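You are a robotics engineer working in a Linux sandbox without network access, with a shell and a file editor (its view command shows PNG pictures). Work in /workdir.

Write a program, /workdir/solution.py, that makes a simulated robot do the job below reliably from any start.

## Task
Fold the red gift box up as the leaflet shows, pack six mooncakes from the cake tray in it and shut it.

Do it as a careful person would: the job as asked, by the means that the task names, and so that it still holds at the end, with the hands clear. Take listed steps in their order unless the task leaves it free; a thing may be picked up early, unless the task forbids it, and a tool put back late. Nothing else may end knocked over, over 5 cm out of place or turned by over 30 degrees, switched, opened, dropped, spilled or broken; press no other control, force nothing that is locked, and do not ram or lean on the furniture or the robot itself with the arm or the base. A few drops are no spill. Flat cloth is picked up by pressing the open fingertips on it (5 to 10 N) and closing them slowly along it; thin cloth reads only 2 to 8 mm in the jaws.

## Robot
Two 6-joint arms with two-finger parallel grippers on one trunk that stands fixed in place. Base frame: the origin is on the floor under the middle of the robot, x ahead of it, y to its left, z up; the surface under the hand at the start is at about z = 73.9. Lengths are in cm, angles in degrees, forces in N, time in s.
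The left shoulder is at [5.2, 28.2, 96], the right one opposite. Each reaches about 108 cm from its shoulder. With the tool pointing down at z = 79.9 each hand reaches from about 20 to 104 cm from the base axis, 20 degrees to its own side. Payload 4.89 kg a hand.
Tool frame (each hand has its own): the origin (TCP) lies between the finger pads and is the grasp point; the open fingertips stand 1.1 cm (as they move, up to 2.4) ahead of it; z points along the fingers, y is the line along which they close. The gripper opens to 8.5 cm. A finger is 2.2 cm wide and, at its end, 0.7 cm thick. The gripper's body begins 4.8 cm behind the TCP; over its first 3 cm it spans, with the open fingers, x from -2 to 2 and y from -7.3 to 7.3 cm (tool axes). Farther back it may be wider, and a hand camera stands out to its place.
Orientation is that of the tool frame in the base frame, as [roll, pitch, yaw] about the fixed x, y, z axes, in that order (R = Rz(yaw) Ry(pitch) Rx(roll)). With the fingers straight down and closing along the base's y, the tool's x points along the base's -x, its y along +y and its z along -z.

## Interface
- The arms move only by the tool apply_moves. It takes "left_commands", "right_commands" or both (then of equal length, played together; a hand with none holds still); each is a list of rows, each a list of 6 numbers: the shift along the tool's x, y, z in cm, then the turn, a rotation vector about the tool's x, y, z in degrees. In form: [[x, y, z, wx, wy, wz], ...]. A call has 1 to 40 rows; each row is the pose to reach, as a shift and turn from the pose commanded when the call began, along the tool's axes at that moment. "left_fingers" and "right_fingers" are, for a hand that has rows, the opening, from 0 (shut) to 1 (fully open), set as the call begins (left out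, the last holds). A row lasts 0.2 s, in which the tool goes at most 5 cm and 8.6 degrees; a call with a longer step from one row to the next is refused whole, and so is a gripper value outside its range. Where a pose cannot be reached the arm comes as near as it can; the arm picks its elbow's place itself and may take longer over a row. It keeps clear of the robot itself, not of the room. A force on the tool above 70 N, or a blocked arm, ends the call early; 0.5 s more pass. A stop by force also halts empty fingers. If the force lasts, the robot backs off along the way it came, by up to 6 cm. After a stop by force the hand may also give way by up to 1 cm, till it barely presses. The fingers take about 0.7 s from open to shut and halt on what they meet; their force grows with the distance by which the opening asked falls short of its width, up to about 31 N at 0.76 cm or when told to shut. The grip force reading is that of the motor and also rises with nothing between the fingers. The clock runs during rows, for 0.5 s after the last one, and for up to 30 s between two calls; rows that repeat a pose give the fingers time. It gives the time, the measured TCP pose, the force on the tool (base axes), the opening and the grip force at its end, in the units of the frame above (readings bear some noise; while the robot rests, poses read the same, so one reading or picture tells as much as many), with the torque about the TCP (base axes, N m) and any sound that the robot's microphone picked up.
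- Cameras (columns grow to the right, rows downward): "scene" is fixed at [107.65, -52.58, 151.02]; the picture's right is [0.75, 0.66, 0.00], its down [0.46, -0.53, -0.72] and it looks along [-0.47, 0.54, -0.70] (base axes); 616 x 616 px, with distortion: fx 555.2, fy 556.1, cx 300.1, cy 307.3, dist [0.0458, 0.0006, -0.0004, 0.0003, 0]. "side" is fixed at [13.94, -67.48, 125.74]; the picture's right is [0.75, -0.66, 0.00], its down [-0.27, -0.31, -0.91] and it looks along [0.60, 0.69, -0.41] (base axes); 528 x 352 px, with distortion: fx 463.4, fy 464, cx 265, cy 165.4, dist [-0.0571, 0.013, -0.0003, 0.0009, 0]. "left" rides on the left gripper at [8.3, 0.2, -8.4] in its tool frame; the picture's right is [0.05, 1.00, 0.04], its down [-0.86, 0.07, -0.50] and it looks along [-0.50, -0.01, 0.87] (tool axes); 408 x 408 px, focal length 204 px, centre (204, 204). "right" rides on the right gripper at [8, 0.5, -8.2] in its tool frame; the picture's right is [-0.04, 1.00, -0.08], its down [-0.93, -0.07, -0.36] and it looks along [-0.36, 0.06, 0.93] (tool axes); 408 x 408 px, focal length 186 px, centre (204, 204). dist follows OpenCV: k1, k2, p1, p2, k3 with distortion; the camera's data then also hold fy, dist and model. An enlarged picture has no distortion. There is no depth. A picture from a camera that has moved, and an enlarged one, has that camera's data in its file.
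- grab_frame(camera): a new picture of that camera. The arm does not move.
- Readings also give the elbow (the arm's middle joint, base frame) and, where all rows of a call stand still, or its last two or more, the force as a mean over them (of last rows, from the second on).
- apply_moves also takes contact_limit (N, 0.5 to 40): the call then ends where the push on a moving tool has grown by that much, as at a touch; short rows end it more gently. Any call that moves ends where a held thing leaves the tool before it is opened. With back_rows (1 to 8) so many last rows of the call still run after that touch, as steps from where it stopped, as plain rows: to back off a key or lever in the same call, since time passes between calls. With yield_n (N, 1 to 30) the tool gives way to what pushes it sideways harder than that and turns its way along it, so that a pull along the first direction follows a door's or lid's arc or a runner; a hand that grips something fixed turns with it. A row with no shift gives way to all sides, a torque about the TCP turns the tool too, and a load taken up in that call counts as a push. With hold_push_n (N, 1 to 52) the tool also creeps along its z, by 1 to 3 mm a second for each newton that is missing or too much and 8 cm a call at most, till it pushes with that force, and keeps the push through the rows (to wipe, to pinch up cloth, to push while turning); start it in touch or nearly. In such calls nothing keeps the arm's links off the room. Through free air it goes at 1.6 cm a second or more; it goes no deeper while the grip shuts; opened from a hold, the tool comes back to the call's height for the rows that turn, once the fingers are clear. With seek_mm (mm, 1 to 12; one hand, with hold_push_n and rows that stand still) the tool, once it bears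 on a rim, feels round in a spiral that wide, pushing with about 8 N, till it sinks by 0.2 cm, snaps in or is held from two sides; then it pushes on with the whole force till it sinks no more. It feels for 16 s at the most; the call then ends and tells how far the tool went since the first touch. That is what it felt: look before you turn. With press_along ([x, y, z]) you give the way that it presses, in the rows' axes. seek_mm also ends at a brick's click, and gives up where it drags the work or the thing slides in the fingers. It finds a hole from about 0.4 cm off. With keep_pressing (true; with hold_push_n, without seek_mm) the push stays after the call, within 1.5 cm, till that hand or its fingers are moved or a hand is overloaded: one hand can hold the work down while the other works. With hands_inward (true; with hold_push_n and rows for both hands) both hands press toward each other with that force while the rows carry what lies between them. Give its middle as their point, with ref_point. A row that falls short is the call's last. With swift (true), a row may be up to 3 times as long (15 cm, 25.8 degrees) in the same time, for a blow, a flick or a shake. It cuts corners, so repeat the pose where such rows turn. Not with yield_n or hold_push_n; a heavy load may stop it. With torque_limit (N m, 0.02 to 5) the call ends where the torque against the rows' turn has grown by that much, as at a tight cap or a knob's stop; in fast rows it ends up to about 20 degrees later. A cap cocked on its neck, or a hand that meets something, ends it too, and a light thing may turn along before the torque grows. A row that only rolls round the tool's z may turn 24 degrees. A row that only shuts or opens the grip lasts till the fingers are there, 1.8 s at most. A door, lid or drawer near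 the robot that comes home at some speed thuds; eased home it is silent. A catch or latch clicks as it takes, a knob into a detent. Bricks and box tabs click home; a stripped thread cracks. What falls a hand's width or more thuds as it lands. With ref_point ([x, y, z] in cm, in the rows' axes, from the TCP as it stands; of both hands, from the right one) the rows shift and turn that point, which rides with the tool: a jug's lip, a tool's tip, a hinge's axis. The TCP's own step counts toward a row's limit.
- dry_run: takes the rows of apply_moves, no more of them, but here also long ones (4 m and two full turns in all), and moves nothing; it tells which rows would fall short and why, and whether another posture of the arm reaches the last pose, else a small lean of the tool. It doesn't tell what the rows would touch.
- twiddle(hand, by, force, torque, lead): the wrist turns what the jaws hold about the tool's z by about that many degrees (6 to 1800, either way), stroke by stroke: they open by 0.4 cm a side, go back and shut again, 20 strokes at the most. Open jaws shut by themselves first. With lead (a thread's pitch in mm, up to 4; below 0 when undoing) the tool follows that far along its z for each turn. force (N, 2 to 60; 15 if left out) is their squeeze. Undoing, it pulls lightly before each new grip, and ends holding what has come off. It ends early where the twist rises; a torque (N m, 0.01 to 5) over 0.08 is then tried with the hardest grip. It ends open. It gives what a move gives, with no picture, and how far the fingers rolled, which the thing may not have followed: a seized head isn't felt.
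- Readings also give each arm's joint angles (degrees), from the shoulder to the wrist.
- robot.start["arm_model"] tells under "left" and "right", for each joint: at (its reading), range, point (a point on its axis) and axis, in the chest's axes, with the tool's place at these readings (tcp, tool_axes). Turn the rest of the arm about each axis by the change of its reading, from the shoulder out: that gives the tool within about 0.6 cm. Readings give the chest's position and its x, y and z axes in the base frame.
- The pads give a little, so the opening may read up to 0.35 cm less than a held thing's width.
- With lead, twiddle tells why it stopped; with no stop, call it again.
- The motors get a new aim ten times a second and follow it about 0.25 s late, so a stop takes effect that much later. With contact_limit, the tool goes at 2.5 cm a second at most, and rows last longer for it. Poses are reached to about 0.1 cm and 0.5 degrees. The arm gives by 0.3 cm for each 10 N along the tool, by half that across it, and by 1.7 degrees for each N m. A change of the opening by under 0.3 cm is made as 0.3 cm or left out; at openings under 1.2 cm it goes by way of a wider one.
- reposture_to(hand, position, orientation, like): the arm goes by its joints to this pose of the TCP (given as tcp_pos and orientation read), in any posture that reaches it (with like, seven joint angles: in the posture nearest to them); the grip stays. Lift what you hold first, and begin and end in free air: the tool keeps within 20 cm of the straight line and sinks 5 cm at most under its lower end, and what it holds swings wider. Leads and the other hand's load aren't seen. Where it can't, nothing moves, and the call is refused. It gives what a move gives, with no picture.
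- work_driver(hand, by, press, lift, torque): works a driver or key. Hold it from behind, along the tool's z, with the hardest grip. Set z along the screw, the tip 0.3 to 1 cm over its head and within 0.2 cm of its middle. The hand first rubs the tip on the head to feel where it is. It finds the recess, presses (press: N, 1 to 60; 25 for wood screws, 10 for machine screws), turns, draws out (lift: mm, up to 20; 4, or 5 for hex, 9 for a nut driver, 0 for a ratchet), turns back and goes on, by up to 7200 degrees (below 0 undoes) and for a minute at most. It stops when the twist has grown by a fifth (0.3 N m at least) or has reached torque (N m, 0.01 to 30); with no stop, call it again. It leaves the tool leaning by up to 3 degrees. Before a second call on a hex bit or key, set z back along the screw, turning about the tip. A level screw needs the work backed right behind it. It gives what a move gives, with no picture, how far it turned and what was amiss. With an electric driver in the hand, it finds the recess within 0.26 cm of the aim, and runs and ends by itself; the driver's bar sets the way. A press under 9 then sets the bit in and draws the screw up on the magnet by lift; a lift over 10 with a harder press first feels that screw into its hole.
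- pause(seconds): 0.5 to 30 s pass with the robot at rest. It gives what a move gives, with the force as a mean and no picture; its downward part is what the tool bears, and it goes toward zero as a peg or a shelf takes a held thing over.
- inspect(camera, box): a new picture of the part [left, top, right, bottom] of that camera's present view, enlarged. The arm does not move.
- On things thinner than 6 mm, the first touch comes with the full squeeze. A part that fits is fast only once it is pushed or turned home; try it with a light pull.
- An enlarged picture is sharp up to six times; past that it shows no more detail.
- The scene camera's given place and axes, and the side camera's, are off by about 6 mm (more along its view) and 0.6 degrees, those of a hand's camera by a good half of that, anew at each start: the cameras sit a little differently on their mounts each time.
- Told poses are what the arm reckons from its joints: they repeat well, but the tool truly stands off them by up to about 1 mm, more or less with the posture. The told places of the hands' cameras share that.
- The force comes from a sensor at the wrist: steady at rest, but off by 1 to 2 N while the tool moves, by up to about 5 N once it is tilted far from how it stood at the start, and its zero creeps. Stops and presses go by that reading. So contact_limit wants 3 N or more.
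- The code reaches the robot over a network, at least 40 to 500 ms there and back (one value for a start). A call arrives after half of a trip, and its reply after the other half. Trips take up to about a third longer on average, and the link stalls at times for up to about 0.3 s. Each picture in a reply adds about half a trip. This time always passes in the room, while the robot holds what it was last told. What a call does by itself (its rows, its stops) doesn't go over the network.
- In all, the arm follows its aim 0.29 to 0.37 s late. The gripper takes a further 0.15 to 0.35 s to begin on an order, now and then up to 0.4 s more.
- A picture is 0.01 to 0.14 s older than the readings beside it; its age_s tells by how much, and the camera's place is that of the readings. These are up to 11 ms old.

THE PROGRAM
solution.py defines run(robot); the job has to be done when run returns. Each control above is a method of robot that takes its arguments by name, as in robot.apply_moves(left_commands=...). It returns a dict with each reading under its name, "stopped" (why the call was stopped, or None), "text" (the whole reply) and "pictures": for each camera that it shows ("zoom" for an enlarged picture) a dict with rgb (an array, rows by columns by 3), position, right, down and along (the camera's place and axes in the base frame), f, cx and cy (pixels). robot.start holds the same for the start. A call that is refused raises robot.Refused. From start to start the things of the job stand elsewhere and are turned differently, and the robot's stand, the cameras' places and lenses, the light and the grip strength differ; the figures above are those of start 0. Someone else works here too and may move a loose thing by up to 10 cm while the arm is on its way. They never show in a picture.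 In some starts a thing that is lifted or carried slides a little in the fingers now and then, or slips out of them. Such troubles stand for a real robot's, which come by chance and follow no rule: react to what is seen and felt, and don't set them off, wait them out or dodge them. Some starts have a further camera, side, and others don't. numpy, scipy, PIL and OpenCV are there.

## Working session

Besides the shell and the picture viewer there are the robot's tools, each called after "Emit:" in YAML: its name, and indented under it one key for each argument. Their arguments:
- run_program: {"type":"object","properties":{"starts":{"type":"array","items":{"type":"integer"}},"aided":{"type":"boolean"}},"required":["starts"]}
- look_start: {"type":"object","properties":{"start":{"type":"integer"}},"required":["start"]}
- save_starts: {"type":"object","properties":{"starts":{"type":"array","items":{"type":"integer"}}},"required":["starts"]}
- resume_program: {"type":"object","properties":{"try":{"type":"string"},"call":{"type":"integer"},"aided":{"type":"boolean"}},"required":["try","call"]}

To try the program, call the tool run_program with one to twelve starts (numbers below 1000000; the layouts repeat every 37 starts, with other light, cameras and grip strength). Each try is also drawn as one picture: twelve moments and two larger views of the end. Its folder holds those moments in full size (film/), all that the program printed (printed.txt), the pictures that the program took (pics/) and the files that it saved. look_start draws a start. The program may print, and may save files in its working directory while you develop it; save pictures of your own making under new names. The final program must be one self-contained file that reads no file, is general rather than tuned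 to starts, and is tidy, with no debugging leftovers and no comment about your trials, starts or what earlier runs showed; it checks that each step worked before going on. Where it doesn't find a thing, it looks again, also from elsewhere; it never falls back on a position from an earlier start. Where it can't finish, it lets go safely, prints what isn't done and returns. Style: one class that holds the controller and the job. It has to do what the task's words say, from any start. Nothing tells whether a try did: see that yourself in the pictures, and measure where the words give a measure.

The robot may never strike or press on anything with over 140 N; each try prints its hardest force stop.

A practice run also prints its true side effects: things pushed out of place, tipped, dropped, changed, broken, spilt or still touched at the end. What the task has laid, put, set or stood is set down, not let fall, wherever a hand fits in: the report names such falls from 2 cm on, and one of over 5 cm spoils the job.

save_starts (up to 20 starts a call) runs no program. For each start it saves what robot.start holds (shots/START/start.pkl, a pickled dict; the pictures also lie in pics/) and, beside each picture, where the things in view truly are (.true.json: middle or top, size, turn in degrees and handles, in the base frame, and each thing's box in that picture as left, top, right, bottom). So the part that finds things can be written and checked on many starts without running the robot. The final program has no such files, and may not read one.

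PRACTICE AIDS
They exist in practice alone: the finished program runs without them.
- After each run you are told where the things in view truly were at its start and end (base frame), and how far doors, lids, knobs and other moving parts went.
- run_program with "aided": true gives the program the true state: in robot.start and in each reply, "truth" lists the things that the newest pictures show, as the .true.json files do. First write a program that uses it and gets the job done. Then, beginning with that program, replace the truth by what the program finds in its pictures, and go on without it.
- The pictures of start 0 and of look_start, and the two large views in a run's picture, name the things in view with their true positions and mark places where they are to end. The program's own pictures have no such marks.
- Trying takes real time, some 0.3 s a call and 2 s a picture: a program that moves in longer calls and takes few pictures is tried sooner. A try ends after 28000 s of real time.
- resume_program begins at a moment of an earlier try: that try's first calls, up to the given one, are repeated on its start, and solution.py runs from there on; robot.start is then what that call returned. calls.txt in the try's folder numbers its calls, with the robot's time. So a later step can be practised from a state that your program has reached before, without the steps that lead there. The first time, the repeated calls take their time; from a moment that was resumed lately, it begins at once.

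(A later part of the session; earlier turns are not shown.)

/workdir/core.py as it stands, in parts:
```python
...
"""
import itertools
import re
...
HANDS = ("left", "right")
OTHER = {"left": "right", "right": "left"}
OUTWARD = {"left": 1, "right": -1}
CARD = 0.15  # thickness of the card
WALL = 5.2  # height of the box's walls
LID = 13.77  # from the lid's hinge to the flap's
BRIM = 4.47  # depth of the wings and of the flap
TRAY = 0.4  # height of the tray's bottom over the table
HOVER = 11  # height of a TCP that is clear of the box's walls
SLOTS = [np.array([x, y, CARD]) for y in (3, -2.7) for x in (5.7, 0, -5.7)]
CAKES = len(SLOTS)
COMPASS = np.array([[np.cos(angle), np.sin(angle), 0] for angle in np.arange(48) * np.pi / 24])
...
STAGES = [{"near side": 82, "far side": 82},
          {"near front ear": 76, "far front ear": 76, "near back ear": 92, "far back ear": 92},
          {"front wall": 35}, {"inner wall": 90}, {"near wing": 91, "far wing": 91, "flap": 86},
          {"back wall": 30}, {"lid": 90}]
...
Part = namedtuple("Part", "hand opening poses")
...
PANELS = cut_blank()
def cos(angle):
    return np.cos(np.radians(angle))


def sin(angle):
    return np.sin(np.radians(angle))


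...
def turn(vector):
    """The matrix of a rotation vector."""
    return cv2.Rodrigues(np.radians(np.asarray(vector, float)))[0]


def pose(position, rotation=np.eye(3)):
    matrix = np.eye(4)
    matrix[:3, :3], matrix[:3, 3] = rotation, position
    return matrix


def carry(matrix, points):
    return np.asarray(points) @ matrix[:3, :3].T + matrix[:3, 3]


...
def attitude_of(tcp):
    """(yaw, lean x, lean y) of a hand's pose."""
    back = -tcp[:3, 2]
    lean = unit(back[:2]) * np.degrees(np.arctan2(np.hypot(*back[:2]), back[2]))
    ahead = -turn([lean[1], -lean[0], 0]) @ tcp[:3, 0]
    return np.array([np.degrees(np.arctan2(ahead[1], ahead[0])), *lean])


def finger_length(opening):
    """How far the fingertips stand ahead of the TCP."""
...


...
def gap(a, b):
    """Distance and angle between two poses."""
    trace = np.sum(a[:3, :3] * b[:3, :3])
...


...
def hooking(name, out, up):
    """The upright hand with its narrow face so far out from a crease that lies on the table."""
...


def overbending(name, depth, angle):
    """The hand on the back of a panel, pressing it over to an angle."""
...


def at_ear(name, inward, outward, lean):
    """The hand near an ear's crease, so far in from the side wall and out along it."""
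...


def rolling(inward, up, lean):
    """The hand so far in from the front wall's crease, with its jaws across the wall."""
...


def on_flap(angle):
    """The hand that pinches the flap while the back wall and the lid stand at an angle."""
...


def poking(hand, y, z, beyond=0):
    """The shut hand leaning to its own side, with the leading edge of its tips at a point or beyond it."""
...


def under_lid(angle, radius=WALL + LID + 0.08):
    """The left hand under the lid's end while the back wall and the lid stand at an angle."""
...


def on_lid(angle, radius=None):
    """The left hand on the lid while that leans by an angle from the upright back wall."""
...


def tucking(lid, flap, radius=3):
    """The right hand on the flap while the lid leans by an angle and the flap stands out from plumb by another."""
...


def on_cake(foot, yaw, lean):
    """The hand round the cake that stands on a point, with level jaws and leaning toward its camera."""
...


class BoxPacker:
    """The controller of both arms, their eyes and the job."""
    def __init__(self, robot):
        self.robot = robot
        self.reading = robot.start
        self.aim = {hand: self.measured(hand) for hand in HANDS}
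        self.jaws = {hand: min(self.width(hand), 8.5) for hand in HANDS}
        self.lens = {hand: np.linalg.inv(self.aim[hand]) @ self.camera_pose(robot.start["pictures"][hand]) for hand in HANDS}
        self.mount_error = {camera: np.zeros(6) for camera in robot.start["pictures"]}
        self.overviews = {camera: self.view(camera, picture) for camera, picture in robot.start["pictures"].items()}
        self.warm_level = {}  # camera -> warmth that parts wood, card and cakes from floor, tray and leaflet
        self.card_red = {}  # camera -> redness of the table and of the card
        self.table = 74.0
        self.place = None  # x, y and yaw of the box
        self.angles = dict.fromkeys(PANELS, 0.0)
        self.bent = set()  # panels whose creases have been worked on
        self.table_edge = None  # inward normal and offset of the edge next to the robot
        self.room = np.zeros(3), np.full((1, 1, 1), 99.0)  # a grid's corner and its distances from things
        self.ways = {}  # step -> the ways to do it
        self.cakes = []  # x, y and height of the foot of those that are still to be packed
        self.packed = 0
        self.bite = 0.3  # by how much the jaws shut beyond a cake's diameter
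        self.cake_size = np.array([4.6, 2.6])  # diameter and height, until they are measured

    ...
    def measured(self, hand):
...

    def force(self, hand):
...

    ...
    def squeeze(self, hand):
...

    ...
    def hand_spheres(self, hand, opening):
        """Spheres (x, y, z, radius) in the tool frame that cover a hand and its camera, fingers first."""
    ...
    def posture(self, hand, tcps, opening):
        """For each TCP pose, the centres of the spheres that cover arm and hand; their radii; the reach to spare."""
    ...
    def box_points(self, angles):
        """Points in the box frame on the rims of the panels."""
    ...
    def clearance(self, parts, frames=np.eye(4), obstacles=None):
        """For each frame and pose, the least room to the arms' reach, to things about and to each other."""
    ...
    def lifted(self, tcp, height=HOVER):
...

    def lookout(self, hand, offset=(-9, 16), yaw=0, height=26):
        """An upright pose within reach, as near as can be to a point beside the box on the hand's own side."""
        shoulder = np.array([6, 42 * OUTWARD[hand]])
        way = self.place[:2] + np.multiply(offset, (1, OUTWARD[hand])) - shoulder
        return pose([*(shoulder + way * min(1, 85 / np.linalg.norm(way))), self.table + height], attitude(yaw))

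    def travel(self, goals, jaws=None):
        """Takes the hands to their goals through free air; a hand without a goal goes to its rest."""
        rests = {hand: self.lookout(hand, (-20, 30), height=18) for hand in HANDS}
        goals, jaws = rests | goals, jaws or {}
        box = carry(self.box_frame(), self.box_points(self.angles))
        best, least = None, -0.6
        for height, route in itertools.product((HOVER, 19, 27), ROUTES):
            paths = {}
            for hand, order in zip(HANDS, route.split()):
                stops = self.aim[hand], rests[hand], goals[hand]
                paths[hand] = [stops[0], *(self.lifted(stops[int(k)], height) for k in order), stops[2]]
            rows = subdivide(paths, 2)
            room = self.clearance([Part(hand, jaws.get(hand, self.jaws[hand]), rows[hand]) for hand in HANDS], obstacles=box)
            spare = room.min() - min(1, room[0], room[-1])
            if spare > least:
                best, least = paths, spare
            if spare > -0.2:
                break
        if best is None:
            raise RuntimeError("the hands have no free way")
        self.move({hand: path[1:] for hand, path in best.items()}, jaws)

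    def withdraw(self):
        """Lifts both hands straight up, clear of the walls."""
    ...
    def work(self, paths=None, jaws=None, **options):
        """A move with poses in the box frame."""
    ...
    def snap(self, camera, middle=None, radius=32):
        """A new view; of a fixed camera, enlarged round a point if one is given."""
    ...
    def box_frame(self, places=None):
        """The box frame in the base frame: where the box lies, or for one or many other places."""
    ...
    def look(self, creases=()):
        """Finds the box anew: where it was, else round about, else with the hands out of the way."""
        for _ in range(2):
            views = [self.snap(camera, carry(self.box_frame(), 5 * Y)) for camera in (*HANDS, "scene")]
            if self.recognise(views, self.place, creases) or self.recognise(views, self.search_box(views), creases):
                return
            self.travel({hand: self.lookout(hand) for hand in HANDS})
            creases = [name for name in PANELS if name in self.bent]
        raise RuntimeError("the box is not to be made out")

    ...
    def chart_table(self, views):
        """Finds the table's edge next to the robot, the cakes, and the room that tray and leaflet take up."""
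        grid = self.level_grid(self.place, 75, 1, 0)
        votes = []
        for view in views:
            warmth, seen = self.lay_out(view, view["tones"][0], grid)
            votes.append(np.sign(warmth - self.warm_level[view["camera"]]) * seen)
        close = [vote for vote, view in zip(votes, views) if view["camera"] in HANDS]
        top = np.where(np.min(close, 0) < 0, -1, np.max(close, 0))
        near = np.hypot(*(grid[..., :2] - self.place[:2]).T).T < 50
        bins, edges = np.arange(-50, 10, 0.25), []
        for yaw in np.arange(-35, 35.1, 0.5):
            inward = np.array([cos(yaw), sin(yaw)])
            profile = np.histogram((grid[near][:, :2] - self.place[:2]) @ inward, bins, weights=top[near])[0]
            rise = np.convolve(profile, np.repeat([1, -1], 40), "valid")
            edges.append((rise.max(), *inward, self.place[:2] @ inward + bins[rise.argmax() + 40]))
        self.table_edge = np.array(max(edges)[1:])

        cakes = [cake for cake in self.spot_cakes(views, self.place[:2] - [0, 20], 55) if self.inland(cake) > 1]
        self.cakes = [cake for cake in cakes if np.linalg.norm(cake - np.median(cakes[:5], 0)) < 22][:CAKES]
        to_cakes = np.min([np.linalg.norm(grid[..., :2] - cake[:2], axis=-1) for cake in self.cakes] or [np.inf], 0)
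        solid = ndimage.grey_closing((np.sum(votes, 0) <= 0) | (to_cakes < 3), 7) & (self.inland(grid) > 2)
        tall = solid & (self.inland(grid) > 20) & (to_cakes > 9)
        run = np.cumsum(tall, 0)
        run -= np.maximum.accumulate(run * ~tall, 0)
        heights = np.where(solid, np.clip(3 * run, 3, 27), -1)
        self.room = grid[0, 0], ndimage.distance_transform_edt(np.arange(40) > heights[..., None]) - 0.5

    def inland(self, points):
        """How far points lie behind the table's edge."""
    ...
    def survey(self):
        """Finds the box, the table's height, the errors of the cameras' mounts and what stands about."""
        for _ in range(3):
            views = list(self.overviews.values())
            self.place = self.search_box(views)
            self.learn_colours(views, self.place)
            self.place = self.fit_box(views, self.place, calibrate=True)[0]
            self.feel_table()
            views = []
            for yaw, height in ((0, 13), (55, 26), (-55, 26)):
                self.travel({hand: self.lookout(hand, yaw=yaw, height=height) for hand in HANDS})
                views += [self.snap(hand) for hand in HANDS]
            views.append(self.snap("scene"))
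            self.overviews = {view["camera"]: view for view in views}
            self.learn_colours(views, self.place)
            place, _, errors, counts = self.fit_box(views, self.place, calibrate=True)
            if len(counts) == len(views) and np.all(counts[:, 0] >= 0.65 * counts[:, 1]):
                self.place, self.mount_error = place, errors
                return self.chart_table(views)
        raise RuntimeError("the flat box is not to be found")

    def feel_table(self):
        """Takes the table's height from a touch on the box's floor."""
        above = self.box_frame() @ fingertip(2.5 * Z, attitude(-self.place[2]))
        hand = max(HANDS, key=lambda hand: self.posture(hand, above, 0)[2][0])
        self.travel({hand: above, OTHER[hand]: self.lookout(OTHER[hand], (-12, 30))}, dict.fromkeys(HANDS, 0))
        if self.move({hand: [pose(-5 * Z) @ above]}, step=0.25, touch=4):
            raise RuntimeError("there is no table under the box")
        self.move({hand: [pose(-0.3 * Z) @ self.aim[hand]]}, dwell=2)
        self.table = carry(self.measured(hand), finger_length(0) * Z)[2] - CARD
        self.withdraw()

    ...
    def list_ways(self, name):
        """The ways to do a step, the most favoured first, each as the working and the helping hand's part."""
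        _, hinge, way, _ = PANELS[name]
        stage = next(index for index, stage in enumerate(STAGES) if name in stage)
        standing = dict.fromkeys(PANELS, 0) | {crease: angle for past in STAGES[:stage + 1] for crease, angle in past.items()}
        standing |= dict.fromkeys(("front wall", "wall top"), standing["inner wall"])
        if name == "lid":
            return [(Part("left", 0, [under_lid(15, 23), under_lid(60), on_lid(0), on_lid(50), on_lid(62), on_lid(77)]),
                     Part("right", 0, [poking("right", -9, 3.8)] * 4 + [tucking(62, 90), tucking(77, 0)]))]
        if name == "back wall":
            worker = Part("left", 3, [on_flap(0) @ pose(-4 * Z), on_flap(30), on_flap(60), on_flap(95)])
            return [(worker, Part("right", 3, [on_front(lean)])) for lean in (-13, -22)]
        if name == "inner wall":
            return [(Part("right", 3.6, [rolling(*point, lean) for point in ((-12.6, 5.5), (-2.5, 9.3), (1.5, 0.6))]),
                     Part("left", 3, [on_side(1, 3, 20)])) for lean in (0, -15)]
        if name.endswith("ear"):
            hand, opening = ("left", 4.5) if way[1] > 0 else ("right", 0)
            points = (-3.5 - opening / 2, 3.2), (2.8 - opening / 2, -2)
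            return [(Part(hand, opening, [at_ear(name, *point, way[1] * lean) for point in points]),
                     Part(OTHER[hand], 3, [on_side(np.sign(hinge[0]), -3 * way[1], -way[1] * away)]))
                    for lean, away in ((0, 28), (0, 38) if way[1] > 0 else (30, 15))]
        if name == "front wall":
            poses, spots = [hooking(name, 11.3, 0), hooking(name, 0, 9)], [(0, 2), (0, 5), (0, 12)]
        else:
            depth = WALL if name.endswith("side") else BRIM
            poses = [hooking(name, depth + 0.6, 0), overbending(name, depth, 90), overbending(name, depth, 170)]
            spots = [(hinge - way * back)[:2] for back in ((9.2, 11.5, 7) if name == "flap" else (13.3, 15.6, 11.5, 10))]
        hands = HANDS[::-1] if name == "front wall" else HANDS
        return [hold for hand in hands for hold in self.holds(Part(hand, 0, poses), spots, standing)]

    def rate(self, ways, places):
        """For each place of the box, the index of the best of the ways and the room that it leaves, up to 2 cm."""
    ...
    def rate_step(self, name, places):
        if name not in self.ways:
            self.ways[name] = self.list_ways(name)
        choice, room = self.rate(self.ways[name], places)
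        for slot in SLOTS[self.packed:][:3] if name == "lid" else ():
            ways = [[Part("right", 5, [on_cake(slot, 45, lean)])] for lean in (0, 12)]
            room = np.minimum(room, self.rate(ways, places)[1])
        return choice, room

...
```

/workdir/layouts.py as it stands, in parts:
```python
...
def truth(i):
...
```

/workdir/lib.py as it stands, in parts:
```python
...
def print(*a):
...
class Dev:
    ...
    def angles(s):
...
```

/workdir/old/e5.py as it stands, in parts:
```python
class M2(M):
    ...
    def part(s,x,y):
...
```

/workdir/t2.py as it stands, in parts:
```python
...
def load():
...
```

```bash
cd /workdir && cat > src/f_fold.py <<'E'

    # ---------------------------------------------------------------- folding

    def take_up(self, parts):
        """Brings the hands over their first poses, sees that the box is still there and lowers them."""
        planned = self.place
        self.travel({part.hand: self.lifted(self.box_frame() @ part.poses[0]) for part in parts},
                    {part.hand: part.opening for part in parts})
        self.look()
        if np.linalg.norm((self.place - planned) * [1, 1, 0.3]) > 1.2:
            raise RuntimeError("the box has been moved")
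        lowest = {hand: [pose(Z * (poses[0][2, 3] < 3)) @ poses[0]] for hand, _, poses in parts}
        if not self.work(lowest, touch=10, dwell=2):
            raise RuntimeError("a hand met something on its way down")

    def hold(self, part):
        """Shuts open jaws on the wall between them, or presses shut ones on the card; gives the hand's pose."""
        tcp = part.poses[0] if part.opening else pose(-0.75 * Z) @ part.poses[0]
        unloaded = self.force(part.hand)
        self.work({part.hand: [tcp]}, {part.hand: 0}, step=0.5, dwell=3)
        if part.opening and self.width(part.hand) < 0.02:
            raise RuntimeError("the jaws found no wall to hold")
        if not part.opening and (self.force(part.hand) - unloaded)[2] < 6:
            raise RuntimeError("the holding hand feels no table")
        return tcp

    def slide(self, place, parts):
        """Slides the box along the table toward a place."""
        self.take_up(parts)
        hand, opening, _ = parts[0]
        tcp = self.hold(parts[0])
        shift = place - self.place
        if opening:
            tcp = pose(0.15 * Z) @ tcp
        else:
            shift *= [1.15, 1.15, 0]  # pressed card lags behind the fingers
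        count = int(np.linalg.norm(shift * [1, 1, 0.3])) + 2
        self.move({hand: list(self.box_frame(np.linspace(self.place, self.place + shift, count)) @ tcp)}, dwell=1)
        self.place = place
        self.move(jaws={hand: opening}, dwell=2)
        self.withdraw()
        self.look()

    def hook_edge(self, name, hand, depth):
        """Pushes a panel's cut edge toward its crease, so that it clings to the fingers, and lifts it."""
        if self.angles[name] > 10:
            arc = np.linspace(min(self.angles[name], 60), 60, 6)
            path = [(depth + 0.6, depth * sin(arc[0]) - 0.7)] + [(depth * cos(angle) - 0.3, depth * sin(angle) - 0.7) for angle in arc]
            self.work({hand: [hooking(name, *point) for point in path]}, step=1)
            return
        unloaded = self.force(hand)
        self.work({hand: [hooking(name, depth + 0.6, -0.2)]}, step=0.3, dwell=2)
        ground = carry(self.measured(hand), finger_length(0) * Z)[2] - self.table
        push, wanted = (0.4, 7) if depth > WALL else (0.55, 9)

        def stroke(points, **options):
            self.work({hand: [hooking(name, out, ground + up) for out, up in points]}, **options)

        stroke([(depth + 0.3, -0.1), (depth - push, -0.1), (depth - push, 0.35)], step=0.2, dwell=2)
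        felt = (self.force(hand) - unloaded) @ self.box_frame()[:3, :3] @ PANELS[name][2]
        push += np.clip((wanted - felt) / 20, -0.25, 0.25)
        stroke([(depth + 0.2, 0.2), (depth + 0.2, -0.15), (depth - push, -0.1)], step=0.2)
        arc = np.arange(0, 61, 5)
        radii = depth - np.interp(arc, [20, 60], [push, 0.25])
        stroke(zip(radii * cos(arc), radii * sin(arc) - 0.05))

    def fold_up(self, name, worker, holder):
        """Raises a side, a wing or the flap and bends it far over, so that it springs back to upright."""
        depth, over = {"side": (WALL, 166), "wing": (BRIM, 176), "flap": (BRIM, 160)}[name.split()[-1]]
        self.hold(holder)
        self.hook_edge(name, worker.hand, depth)
        self.work({worker.hand: [overbending(name, depth, angle) for angle in np.linspace(90, over, 6)]}, step=1, dwell=1)
        back = [overbending(name, depth, angle) for angle in np.linspace(over, 90, 4)]
        self.work({worker.hand: [*back, hooking(name, 2, 3.5)]}, step=1.5)

    def fold_ear(self, name, worker, holder):
        """Sweeps an ear in while its side is held; a back ear is also pinched flat, as nothing holds it later."""
        hand, opening, poses = worker
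        lean, behind = attitude_of(poses[0])[2], opening / 2 + 0.4 if opening else 0

        def arc(angles):
            return [at_ear(name, 3.2 * sin(angle) - behind, 3.2 * cos(angle), lean) for angle in angles]

        self.hold(holder)
        self.work({hand: arc(range(0, 121, 20))}, step=1.2)
        if opening:
            self.work({hand: [at_ear(name, 0.3, -2.6, lean)]}, step=1.2)
            self.move(jaws={hand: 0.8}, dwell=3)
            self.move(jaws={hand: opening}, dwell=2)
        self.work({hand: arc((120, 90, 60, 40))})
        self.move(jaws={holder.hand: holder.opening}, dwell=2)

    def raise_front(self, name, worker, holder):
        """Stands the front wall up against the ears and lets it spring back, so that a finger fits under it."""
        self.hold(holder)
        self.hook_edge(name, worker.hand, FRONT)
        path = (2.5, 9.3), (0, 9), (0, 9), (0, 9), (2.5, 9), (6, 7.5), (11, 6)
        self.work({worker.hand: [hooking(name, *point) for point in path]}, step=1.5)

    def roll_front(self, name, worker, holder):
        """Rolls the inner wall over the front ears and pinches it to the front wall till its tabs lock."""
        hand, opening, poses = worker
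        lean, behind = attitude_of(poses[0])[1], opening / 2 + 0.75
        self.hold(holder)
        path = [(-10, min(5.5, FRONT * sin(self.angles["front wall"]) - 0.6))]
        path += [(-FRONT * cos(angle), FRONT * sin(angle) - 1.35) for angle in (45, 60, 75, 90)]
        path += [(0.2 + 3.8 * sin(angle), 5.4 + 3.8 * cos(angle)) for angle in (17, 30, 47, 60, 72, 85)]
        self.work({hand: [rolling(inward - behind, up, lean) for inward, up in path]}, step=1)
        self.work({hand: [rolling(4 - behind, up, lean) for up in (4.5, 1.7)]}, step=0.6)
        for width, up in ((2.4, 1.7), (2.4, 0.6), (1.8, 0.6), (1.4, 0.6), (1, 0.6), (0, 0.6)):
            self.work({hand: [rolling(max(width, 0.7) / 2 - 0.1, up, lean)]}, {hand: width}, dwell=2)
        locked = 0.3 < self.width(hand) < 0.85
        self.move(jaws={hand: 4, holder.hand: holder.opening}, dwell=2)
        if not locked:
            raise RuntimeError("the inner wall's tabs did not lock")
        self.angles |= dict.fromkeys(("front wall", "wall top", "near front ear", "far front ear"), 90)
        self.bent -= {"near front ear", "far front ear"}

    def crease_back(self, name, worker, holder):
        """Swings lid and back wall up by the flap, so that they stay raised enough for a finger."""
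        hand = worker.hand
        self.hold(holder)
        self.work({hand: [on_flap(0)]}, step=2)
        self.hold(Part(hand, worker.opening, [on_flap(0)]))
        self.work({hand: [on_flap(angle) for angle in range(5, 96, 5)]})
        self.work({hand: [on_flap(angle) for angle in range(90, 29, -5)]})
        self.move(jaws={hand: 5, holder.hand: holder.opening}, dwell=3)
        self.work({hand: [on_flap(30) @ pose(-5 * Z)]})
        self.angles["flap"] = 44

    def shut_lid(self, name, worker, helper):
        """Raises the back wall, lowers the lid with its wings inside, tucks the flap in and presses the lid home."""
        self.work({"right": [poking("right", -7.35, 3.8)]}, step=1)
        lowest = min(18, self.angles["back wall"] - 8)
        self.work({"left": [under_lid(lowest - 3, 23)] + [under_lid(angle) for angle in np.linspace(lowest, 85, 14)]
                   + [on_lid(0, 11.5), on_lid(0)]}, step=2)
        self.work({"left": [on_lid(angle) for angle in range(5, 51, 5)]})
        self.angles |= {"back wall": 90, "flap": 90}
        self.work({"right": [poking("right", -12, 6), poking("right", -12, 12)]})
        self.work({"left": [on_lid(56), on_lid(62)]}, step=1)
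        self.work({"right": [tucking(62, flap) for flap in range(90, -1, -10)]}, step=1)
        lids, radii = (67, 72, 77), (3, 2.6, 1.9)
        self.work({"left": [on_lid(lid) for lid in lids], "right": [tucking(lid, -3, radius) for lid, radius in zip(lids, radii)]}, step=0.5)
        self.work({"right": [poking("right", -13, 8)]})
        self.work({"left": [on_lid(84), on_lid(90)]}, step=0.4, dwell=3)
E
cat > src/g_pack.py <<'E'

    # ---------------------------------------------------------------- packing

    def in_box(self, point):
        return np.all(np.abs(carry(np.linalg.inv(self.box_frame()), point)[:2]) < (9.6, 7.2))

    def view_cakes(self, middle):
        """Views of a spot on the table from two sides and from afar."""
        views = []
        for yaw in (60, -20):
            self.travel({"right": self.lookout("right", middle, yaw, 20)}, {"right": 8.5})
            views.append(self.snap("right"))
        return [*views, self.snap("scene", np.append(middle[:2], self.table))]

    def find_cakes(self):
        """Looks for the cakes that are not yet in the box, from above their last place and on the way to the box."""
        for middle in (self.tray, (self.tray + self.place[:2]) / 2):
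            views = self.view_cakes(middle)
            found = [cake for cake in self.spot_cakes(views, middle, 26) if not self.in_box(cake) and self.inland(cake) > 0]
            if found:
                self.cakes = self.measure_cakes(views[:2], found[:len(self.slots)], resize=len(self.slots) == CAKES)
                self.tray = np.mean(self.cakes, 0)[:2]
                return
        raise RuntimeError("no further cake is to be found")

    def count_cakes(self):
        """Looks which places in the box are still empty, and notes the cakes that lie between places."""
        views = self.view_cakes(self.place)[:2]
        self.look()
        found = [cake for cake in self.spot_cakes(views, self.place, 12, CARD) if self.in_box(cake)][:CAKES]
        apart = cdist(np.reshape(found, (-1, 3))[:, :2], carry(self.box_frame(), SLOTS)[:, :2]) > 1.3
        self.slots = [slot for slot, empty in zip(SLOTS, apart.all(0)) if empty]
        self.cakes = [cake for cake, astray in zip(found, apart.all(1)) if astray]

    def grasp_for(self, cake, others, slot):
        """The yaw and lean that reach a cake and its slot and leave the fingers most room."""
        target = self.place[2] + 45
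        options = list(itertools.product(target + np.arange(-105, 76, 15), (0, 12, 20)))
        picks = np.array([on_cake(cake + self.table * Z, *option) for option in options])
        drops = [self.box_frame() @ on_cake(slot, 45, lean) for _, lean in options]
        opening = self.cake_size[0] + 1.2
        room = self.clearance([Part("right", opening, [*(pose(3.5 * Z) @ picks), *drops])]).reshape(2, -1).min(0)
        things = [carry(self.box_frame(), self.box_points(self.angles))]
        things += [other + COMPASS * self.cake_size[0] / 2 + Z * (self.table + 1.5) for other in others]
        spheres = self.hand_spheres("right", opening)
        free = [np.min(cdist(carry(pick, spheres[:, :3]), np.vstack(things)).min(1) - spheres[:, 3]) for pick in picks]
        effort = [abs(yaw - target) / 300 + lean / 50 for yaw, lean in options]
        return options[np.argmax(3 * np.minimum(room, 0) + np.minimum(free, 0.5) - effort)]

    def pick_cake(self, slot):
        """Takes the next cake in a grip too light to dent it; gives the hand's lean, or None if the cake has gone."""
        def urgency(cake):
            beyond_reach = max(0, -self.posture("right", on_cake(cake + self.table * Z, 0, 0), 0)[2][0])
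            return np.linalg.norm(cake[:2] - self.place[:2]) - 50 * beyond_reach

        cake, *self.cakes = sorted(self.cakes, key=urgency)
        yaw, lean = self.grasp_for(cake, self.cakes, slot)
        self.travel({"right": self.lifted(on_cake(cake + self.table * Z, yaw, lean), 12)}, {"right": self.cake_size[0] + 1.2})
        views = [self.snap("right")]
        seen = [spot for spot in self.spot_cakes(views, cake, 4, cake[2]) if np.linalg.norm(spot - cake) < 1]
        if not seen:
            self.cakes = []
            return None
        cake = self.measure_cakes(views, seen[:1])[0]
        if not self.move({"right": [on_cake(cake + (self.table + up) * Z, yaw, lean) for up in (4, 0)]}, touch=4):
            raise RuntimeError("the fingers met something beside a cake")
        for bite in self.bite + 0.31 * np.arange(4):
            self.move(jaws={"right": self.cake_size[0] - bite}, dwell=2)
            if self.squeeze("right") > 1.8:
                self.bite = bite + (4 - self.squeeze("right")) / 15
                return lean
        raise RuntimeError("the jaws found no cake")

    def lay_cake(self, slot, lean):
        """Carries the held cake low to the front wall, over it and down to its slot; tells whether it got there."""
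        start = np.linalg.inv(self.box_frame()) @ self.aim["right"]
        low, high, gate = TRAY + self.cake_size[1] + 0.7, WALL + 1.3, np.array([slot[0], -12, 0])
        stops = [] if self.in_box(self.aim["right"][:3, 3]) else [gate + low * Z, gate + high * Z]
        path = [on_cake(stop, 45, lean) for stop in (*stops, slot + high * Z, slot + high * Z, slot + 1.2 * Z)]
        start[2, 3] = path[0][2, 3]
        if not self.work({"right": [start, start, *path]}, step=2.5, loaded=True) or self.squeeze("right") < 0.7:
            return False
        self.work({"right": [on_cake(slot, 45, lean)]}, step=0.25, touch=3, loaded=True)
        self.move(jaws={"right": self.jaws["right"] + 0.9}, dwell=2)
        return True

    def pack_cake(self):
        """Takes one cake to the next empty place, and looks into the box after a slip and after the last one."""
        if not self.cakes:
            self.find_cakes()
        lean = self.pick_cake(self.slots[0])
        if lean is not None:
            laid = self.lay_cake(self.slots[0], lean)
            self.withdraw()
            if laid and len(self.slots) > 1:
                self.slots = self.slots[1:]
                self.look()
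            else:
                self.count_cakes()

    # ---------------------------------------------------------------- the job

    def do_step(self, name, parts, expected):
        """Works one crease and sees that its panel stays where it should."""
        action, slack = {"side": (self.fold_up, 12), "wing": (self.fold_up, 7), "flap": (self.fold_up, 16),
                         "ear": (self.fold_ear, 20), "front": (self.raise_front, 15), "inner": (self.roll_front, 20),
                         "back": (self.crease_back, 12), "lid": (self.shut_lid, 5)}[name.removesuffix(" wall").split()[-1]]
        self.take_up(parts)
        self.bent.add(name)
        action(name, *parts)
        self.angles[name] = expected
        self.withdraw()
        self.look([name])
        if self.angles[name] < expected - slack:
            raise RuntimeError(f"the {name} did not stay folded")

    def let_go(self):
        """Opens the jaws a little and lifts the hands off the work."""
        self.move(jaws={hand: min(8.5, self.width(hand) + 1.3) for hand in HANDS}, dwell=2)
        self.withdraw()

    def do_job(self):
        """Goes through the leaflet's steps, packing the cakes before the last; after a setback it looks and tries again."""
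        self.survey()
        setbacks = 0
        for _ in range(60):
            try:
                name, parts = self.choose(self.stages)
                if name == "lid" and self.slots:
                    self.pack_cake()
                    continue
                self.do_step(name, parts, self.stages[0][name])
                del self.stages[0][name]
                self.stages, setbacks = [stage for stage in self.stages if stage], 0
                if not self.stages:
                    return
            except RuntimeError:
                setbacks += 1
                if setbacks > 5:
                    raise
                self.let_go()
                self.cakes = []
                self.look([name for name in PANELS if name in self.bent])
        raise RuntimeError("the work makes no headway")

    def run(self):
        try:
            self.do_job()
            print("The box is folded, packed with six mooncakes and shut.")
        except (RuntimeError, self.robot.Refused) as trouble:
            left = ", ".join(name for stage in self.stages for name in stage)
            print(f"Not done, as {trouble}. Still to fold: {left}. Cakes still to pack: {len(self.slots)}.")
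            with contextlib.suppress(RuntimeError, self.robot.Refused):
                self.let_go()
E
cat > src/z_run.py <<'E'


def run(robot):
    BoxPacker(robot).run()
E
python - <<'E'
def sub(f,*pairs):
    s=open(f).read()
    for a,b in pairs:
        assert a in s,(f,a); s=s.replace(a,b)
    open(f,'w').write(s)
sub('src/a_head.py',('import itertools','import contextlib\nimport itertools'),
 ('for y in (3, -2.7) for x in (5.7, 0, -5.7)]','for x in (5.4, 0, -5.4) for y in (2.8, -2.6)]'),
 ('LID = 13.77','FRONT = 10.67  # from the front wall\'s crease to the inner wall\'s cut edge\nLID = 13.77'))
sub('src/b_arms.py',('        self.packed = 0\n','        self.slots = list(SLOTS)  # places in the box that are still empty\n        self.tray = None  # x and y where the cakes were last seen\n'),
 ('        self.ways = {}','        self.stages = [dict(stage) for stage in STAGES]  # what is still to be folded\n        self.ways = {}'),
 ('self.bite = 0.3','self.bite = 0.25'),
 ('''    def lookout(self, hand, offset=(-9, 16), yaw=0, height=26):
        """An upright pose within reach, as near as can be to a point beside the box on the hand's own side."""''','''    def beside_box(self, hand, back=9, aside=16):
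        """A point so far from the box toward the robot and toward the hand's own side."""
        return self.place[:2] + [-back, OUTWARD[hand] * aside]

    def lookout(self, hand, point, yaw=0, height=26):
        """An upright pose over a point, or as near to that as the hand reaches."""'''),
 ('self.place[:2] + np.multiply(offset, (1, OUTWARD[hand])) - shoulder','point[:2] - shoulder'),
 ('self.lookout(hand, (-20, 30), height=18)','self.lookout(hand, self.beside_box(hand, 20, 30), height=18)'))
sub('src/c_eyes.py',('self.lookout(hand) for','self.lookout(hand, self.beside_box(hand)) for'))
sub('src/e_plan.py',('self.lookout(hand, yaw=yaw, height=height)','self.lookout(hand, self.beside_box(hand), yaw, height)'),
 ('self.lookout(OTHER[hand], (-12, 30))','self.lookout(OTHER[hand], self.beside_box(OTHER[hand], 12, 30))'),
 ('SLOTS[self.packed:][:3]','self.slots[:3]'),('hooking(name, 11.3, 0)','hooking(name, FRONT + 0.6, 0)'))
sub('src/d_room.py',('''        self.cakes = [cake for cake in cakes if np.linalg.norm(cake - np.median(cakes[:5], 0)) < 22][:CAKES]
''','''        cakes = [cake for cake in cakes if np.linalg.norm(cake - np.median(cakes[:5], 0)) < 22][:CAKES]
        self.tray = np.mean(cakes, 0)[:2] if cakes else self.beside_box("right", 0, 35)
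'''),('for cake in self.cakes] or','for cake in cakes] or'))
E
cat > dev.py <<'E'


import pickle, time, builtins, traceback
from PIL import Image
np.set_printoptions(precision=2, suppress=True, linewidth=220)
def log(*a):
    with open('log.txt', 'a') as f: builtins.print(*a, file=f)
def ab(name): return ''.join(w[0] for w in name.split()) + ('g' if name.endswith('wing') else '')
class Count:
    def __init__(s, r): s._r = r; s.n = 0; s.start = r.start; s.Refused = r.Refused; s.truth = {}; s.cakes = []; s.pics = []
    def __getattr__(s, k):
        f = getattr(s._r, k)
        def g(**kw):
            s.n += 1; r = f(**kw)
            if r.get('stopped'): log('   STOP', s.n, r['stopped'][:130])
            if 'heard' in r.get('text', ''): log('   ', s.n, [l for l in r['text'].split('\n') if 'heard' in l][0][:80])
            if k == 'apply_moves': s.truth = {}
            tr = r.get('truth') if r.get('pictures') else None
            if tr:
                tr = tr['things'] if isinstance(tr, dict) else tr
                s.cakes = [t for t in tr if t['name'] == 'mooncake']
                s.truth.update({t['name'].replace('red gift box ', '').replace('left', 'near').replace('right', 'far').replace('lid ', ''): t for t in tr})
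            return r
        return g
class Dev(BoxPacker):
    verbose = True
    def ck(s, name):
        log('==', name, 'call', s.robot.n, 't', s.reading.get('t'))
        pickle.dump({k: v for k, v in s.__dict__.items() if k not in ('robot', 'ways', 'room', 'overviews')}, open(f'ck_{s.robot.n}.pkl', 'wb'))
    @classmethod
    def resume(cls, robot, run, n):
        s = cls.__new__(cls); s.__dict__.update(pickle.load(open(f'/workdir/runs/{run}/ck_{n}.pkl', 'rb')))
        s.room, s.overviews = pickle.load(open(f'/workdir/runs/{run}/room.pkl', 'rb')); s.keep_room()
        s.robot = Count(robot); s.robot.n = n; s.ways = {}; s.survey = lambda: None
        return s
    def keep_room(s):
        pickle.dump(((s.room[0], s.room[1].astype(np.float32)), {'scene': {**s.overviews['scene'], 'tones': None}}), open('room.pkl', 'wb'))
    def view(s, camera, picture):
        v = super().view(camera, picture); v['n'] = s.robot.n
        with open('views.pkl', 'ab') as f: pickle.dump((s.robot.n, camera, {k: x for k, x in picture.items() if k != 'rgb'}, {k: x for k, x in s.reading.items() if k[:4] in ('left', 'righ')}), f)
        return v
    def chart_table(s, views):
        super().chart_table(views); s.keep_room(); log('chart', round(s.table, 2), s.table_edge, s.tray, s.scores[:9], s.mount_error)
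    def choose(s, stages):
        s.ck('choose'); name, parts = super().choose(stages)
        log('  ', name, [(p.hand[0], attitude_of(p.poses[0]).round().tolist()) for p in parts], s.rate([parts], [s.place])[1]); return name, parts
    def slide(s, place, parts):
        log('   slide', s.place, '->', place, parts[0].hand, parts[0].opening); super().slide(place, parts)
    def fit_box(s, views, place, calibrate=False):
        r = super().fit_box(views, place, calibrate); s.counts = r[3]
        if calibrate: log('   calib', r[0], r[3].tolist())
        return r
    def recognise(s, views, place, creases=()):
        before = dict(s.angles)
        ok = super().recognise(views, place, creases); T = s.robot.truth; extra = ''
        with open('looks.pkl', 'ab') as f: pickle.dump(([v['n'] for v in views], place, before, set(s.bent), list(creases), T), f)
        if 'red gift box' in T:
            b = T['red gift box']; extra = f"err {s.place - [*b['centre'][:2], b['yaw']]}"
        ang = ' '.join(f"{ab(k)}={s.angles[k]:.0f}" + (f"/{T[k]['now']:.0f}" if k in T else '') for k in PANELS if k in s.bent)
        log('   look' if ok else '   LOOK FAILED', s.robot.n, s.place, extra, ' '.join(f'{a}/{b}' for a, b in s.counts), ang); return ok
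    def move(s, paths=None, jaws=None, **k):
        ok = super().move(paths, jaws, **k)
        who = [f.name for f in traceback.extract_stack() if f.name not in ('move', 'work', 'stroke')][-1]
        I = np.linalg.inv(s.box_frame()) if s.place is not None else np.eye(4)
        line = f"      m {s.robot.n} {who} " + ' '.join(f"{h[0]}{carry(I @ s.measured(h), 2.4 * Z).round(1)} F{(I[:3, :3] @ s.force(h)).round(0)} w{s.width(h)}/{s.squeeze(h)}" for h in HANDS)
        with open('moves.txt', 'a') as f: builtins.print(re.sub(r' +', ' ', line), file=f)
        for h in HANDS:
            g = gap(s.aim[h], s.measured(h))
            if g[0] > 1.2 or g[1] > 4 or np.linalg.norm(s.force(h)) > 30: log('   OFF', s.robot.n, who, h, np.round(g, 1), s.force(h))
        return ok
    def spot_cakes(s, views, *a):
        r = super().spot_cakes(views, *a); log('   spot', s.robot.n, s.scores[:9]); return r
    def measure_cakes(s, views, cakes, resize=False):
        r = super().measure_cakes(views, cakes, resize)
        if s.robot.cakes:
            tc = np.array([c['centre'][:2] for c in s.robot.cakes]); m = np.array(r)[:, :2]
            log('   cakes', (m - tc[cdist(m, tc).argmin(1)]).round(2).tolist(), s.cake_size, s.robot.cakes[0]['size'])
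        elif resize: log('   size', s.cake_size)
        return r
    def lay_cake(s, slot, lean):
        log('   grip', s.width('right'), s.squeeze('right'), 'lean', lean); ok = super().lay_cake(slot, lean)
        if not ok: log('   SLIP')
        return ok
    def count_cakes(s):
        super().count_cakes(); log('   count: empty', len(s.slots), 'astray', s.cakes)
    def let_go(s):
        log('   TROUBLE', s.robot.n, traceback.format_exc().strip().split('\n')[-1]); super().let_go()
E
cat > full.py <<'E'
def run(robot):
    Dev(Count(robot)).run()
E
cat > sub.py <<'E'
def sub(f,*pairs):
    f='/workdir/'+f; s=open(f).read()
    for a,b in pairs:
        assert a in s,(f,a); s=s.replace(a,b)
    open(f,'w').write(s)
def block(f,a,b,new):
    f='/workdir/'+f; s=open(f).read(); i=s.index(a); j=s.index(b,i+1) if b else len(s)
    open(f,'w').write(s[:i]+new+s[j:])
E
./build.sh full.py; cat > mock.py <<'E'
# kinematic mock: checks the control flow, row limits and routes offline
import os,sys,time; os.makedirs('/tmp/mock',exist_ok=True); sys.path.insert(0,'/workdir')
from core import *
from layouts import *
from t2 import load
class Robot:
    class Refused(Exception): pass
    def __init__(s,st): s.start=st; s.r=dict(st); s.n=0; s.t=0; s.T={h:pose(st[h+'_tcp_pos'],Rotation.from_euler('xyz',st[h+'_orientation'],degrees=True).as_matrix()) for h in HANDS}
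    def apply_moves(s,**k):
        s.n+=1; s.r=dict(s.r); s.r['stopped']=None
        for h in HANDS:
            if h+'_commands' in k:
                R=np.array(k[h+'_commands']); assert 1<=len(R)<=40; prev=s.T[h]
                for r in R:
                    T=s.T[h]@pose(r[:3],turn(r[3:])); g=gap(prev,T); assert g[0]<5 and g[1]<8.6,g; prev=T
                s.T[h]=T; s.r[h+'_tcp_pos']=T[:3,3]; s.r[h+'_orientation']=Rotation.from_matrix(T[:3,:3]).as_euler('xyz',degrees=True)
                s.r[h+'_wrist_force']=[0,0,15*(carry(T,2.4*Z)[2]<s.table+.2)]
            if h+'_fingers' in k: s.r[h+'_gripper_width']=max(.6,8.5*k[h+'_fingers']); s.r[h+'_finger_force']=4
        s.t+=.2*len(R)+.7
        return s.r
for i,q in enumerate(load()):
    if len(sys.argv)>1 and str(i) not in sys.argv[1:]: continue
    p=q; p.robot=Robot(start(i)); p.robot.table=p.table; t=time.time()
    tc=[np.array([*c['centre'][:2],TRAY]) for c in truth(i)['cakes']]
    def survey():
        for yaw, height in ((0, 13), (55, 26), (-55, 26)): p.travel({hand: p.lookout(hand, p.beside_box(hand), yaw, height) for hand in HANDS},dict.fromkeys(HANDS,0))
        p.chart_table([v for c,v in p.overviews.items() if c!='side' and c in p.warm_level])
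        p.spot_cakes=lambda v,m,r,f=TRAY:[c for c in tc if np.linalg.norm(c[:2]-m[:2])<r]
        p.measure_cakes=lambda v,c,resize=False:c
    p.survey=survey; p.look=lambda *a,**k:None; p.snap=lambda *a,**k:None
    lay=p.lay_cake
    def lay2(slot,lean):
        j=np.argmin([np.linalg.norm(c[:2]-p.aim['right'][:2,3]) for c in tc]); tc[j]=carry(p.box_frame(),slot)-p.table*Z; return lay(slot,lean)
    p.lay_cake=lay2
    def lg():
        import traceback; print(traceback.format_exc()[-900:]); raise SystemExit
    p.let_go=lg
    print(i,end=' ')
    try: p.do_job()
    except SystemExit: pass
    print(p.robot.n,round(p.robot.t),round(time.time()-t),end=' | ')
E
python mock.py
```

```text
0 183 407 2 | 1 183 410 2 | 2 195 423 2 | 3 189 422 2 | 4 201 435 3 | 5 195 426 3 | 6 183 404 2 | 7 183 402 2 | 8 189 408 3 | 9 183 407 2 | 10 183 402 2 | 11 183 403 2 | 12 183 406 2 | 13 183 419 2 | 14 183 410 2 | 15 183 403 2 | 16 183 413 3 | 17 183 415 2 | 18 177 395 1 | 19 189 412 2 | 
```

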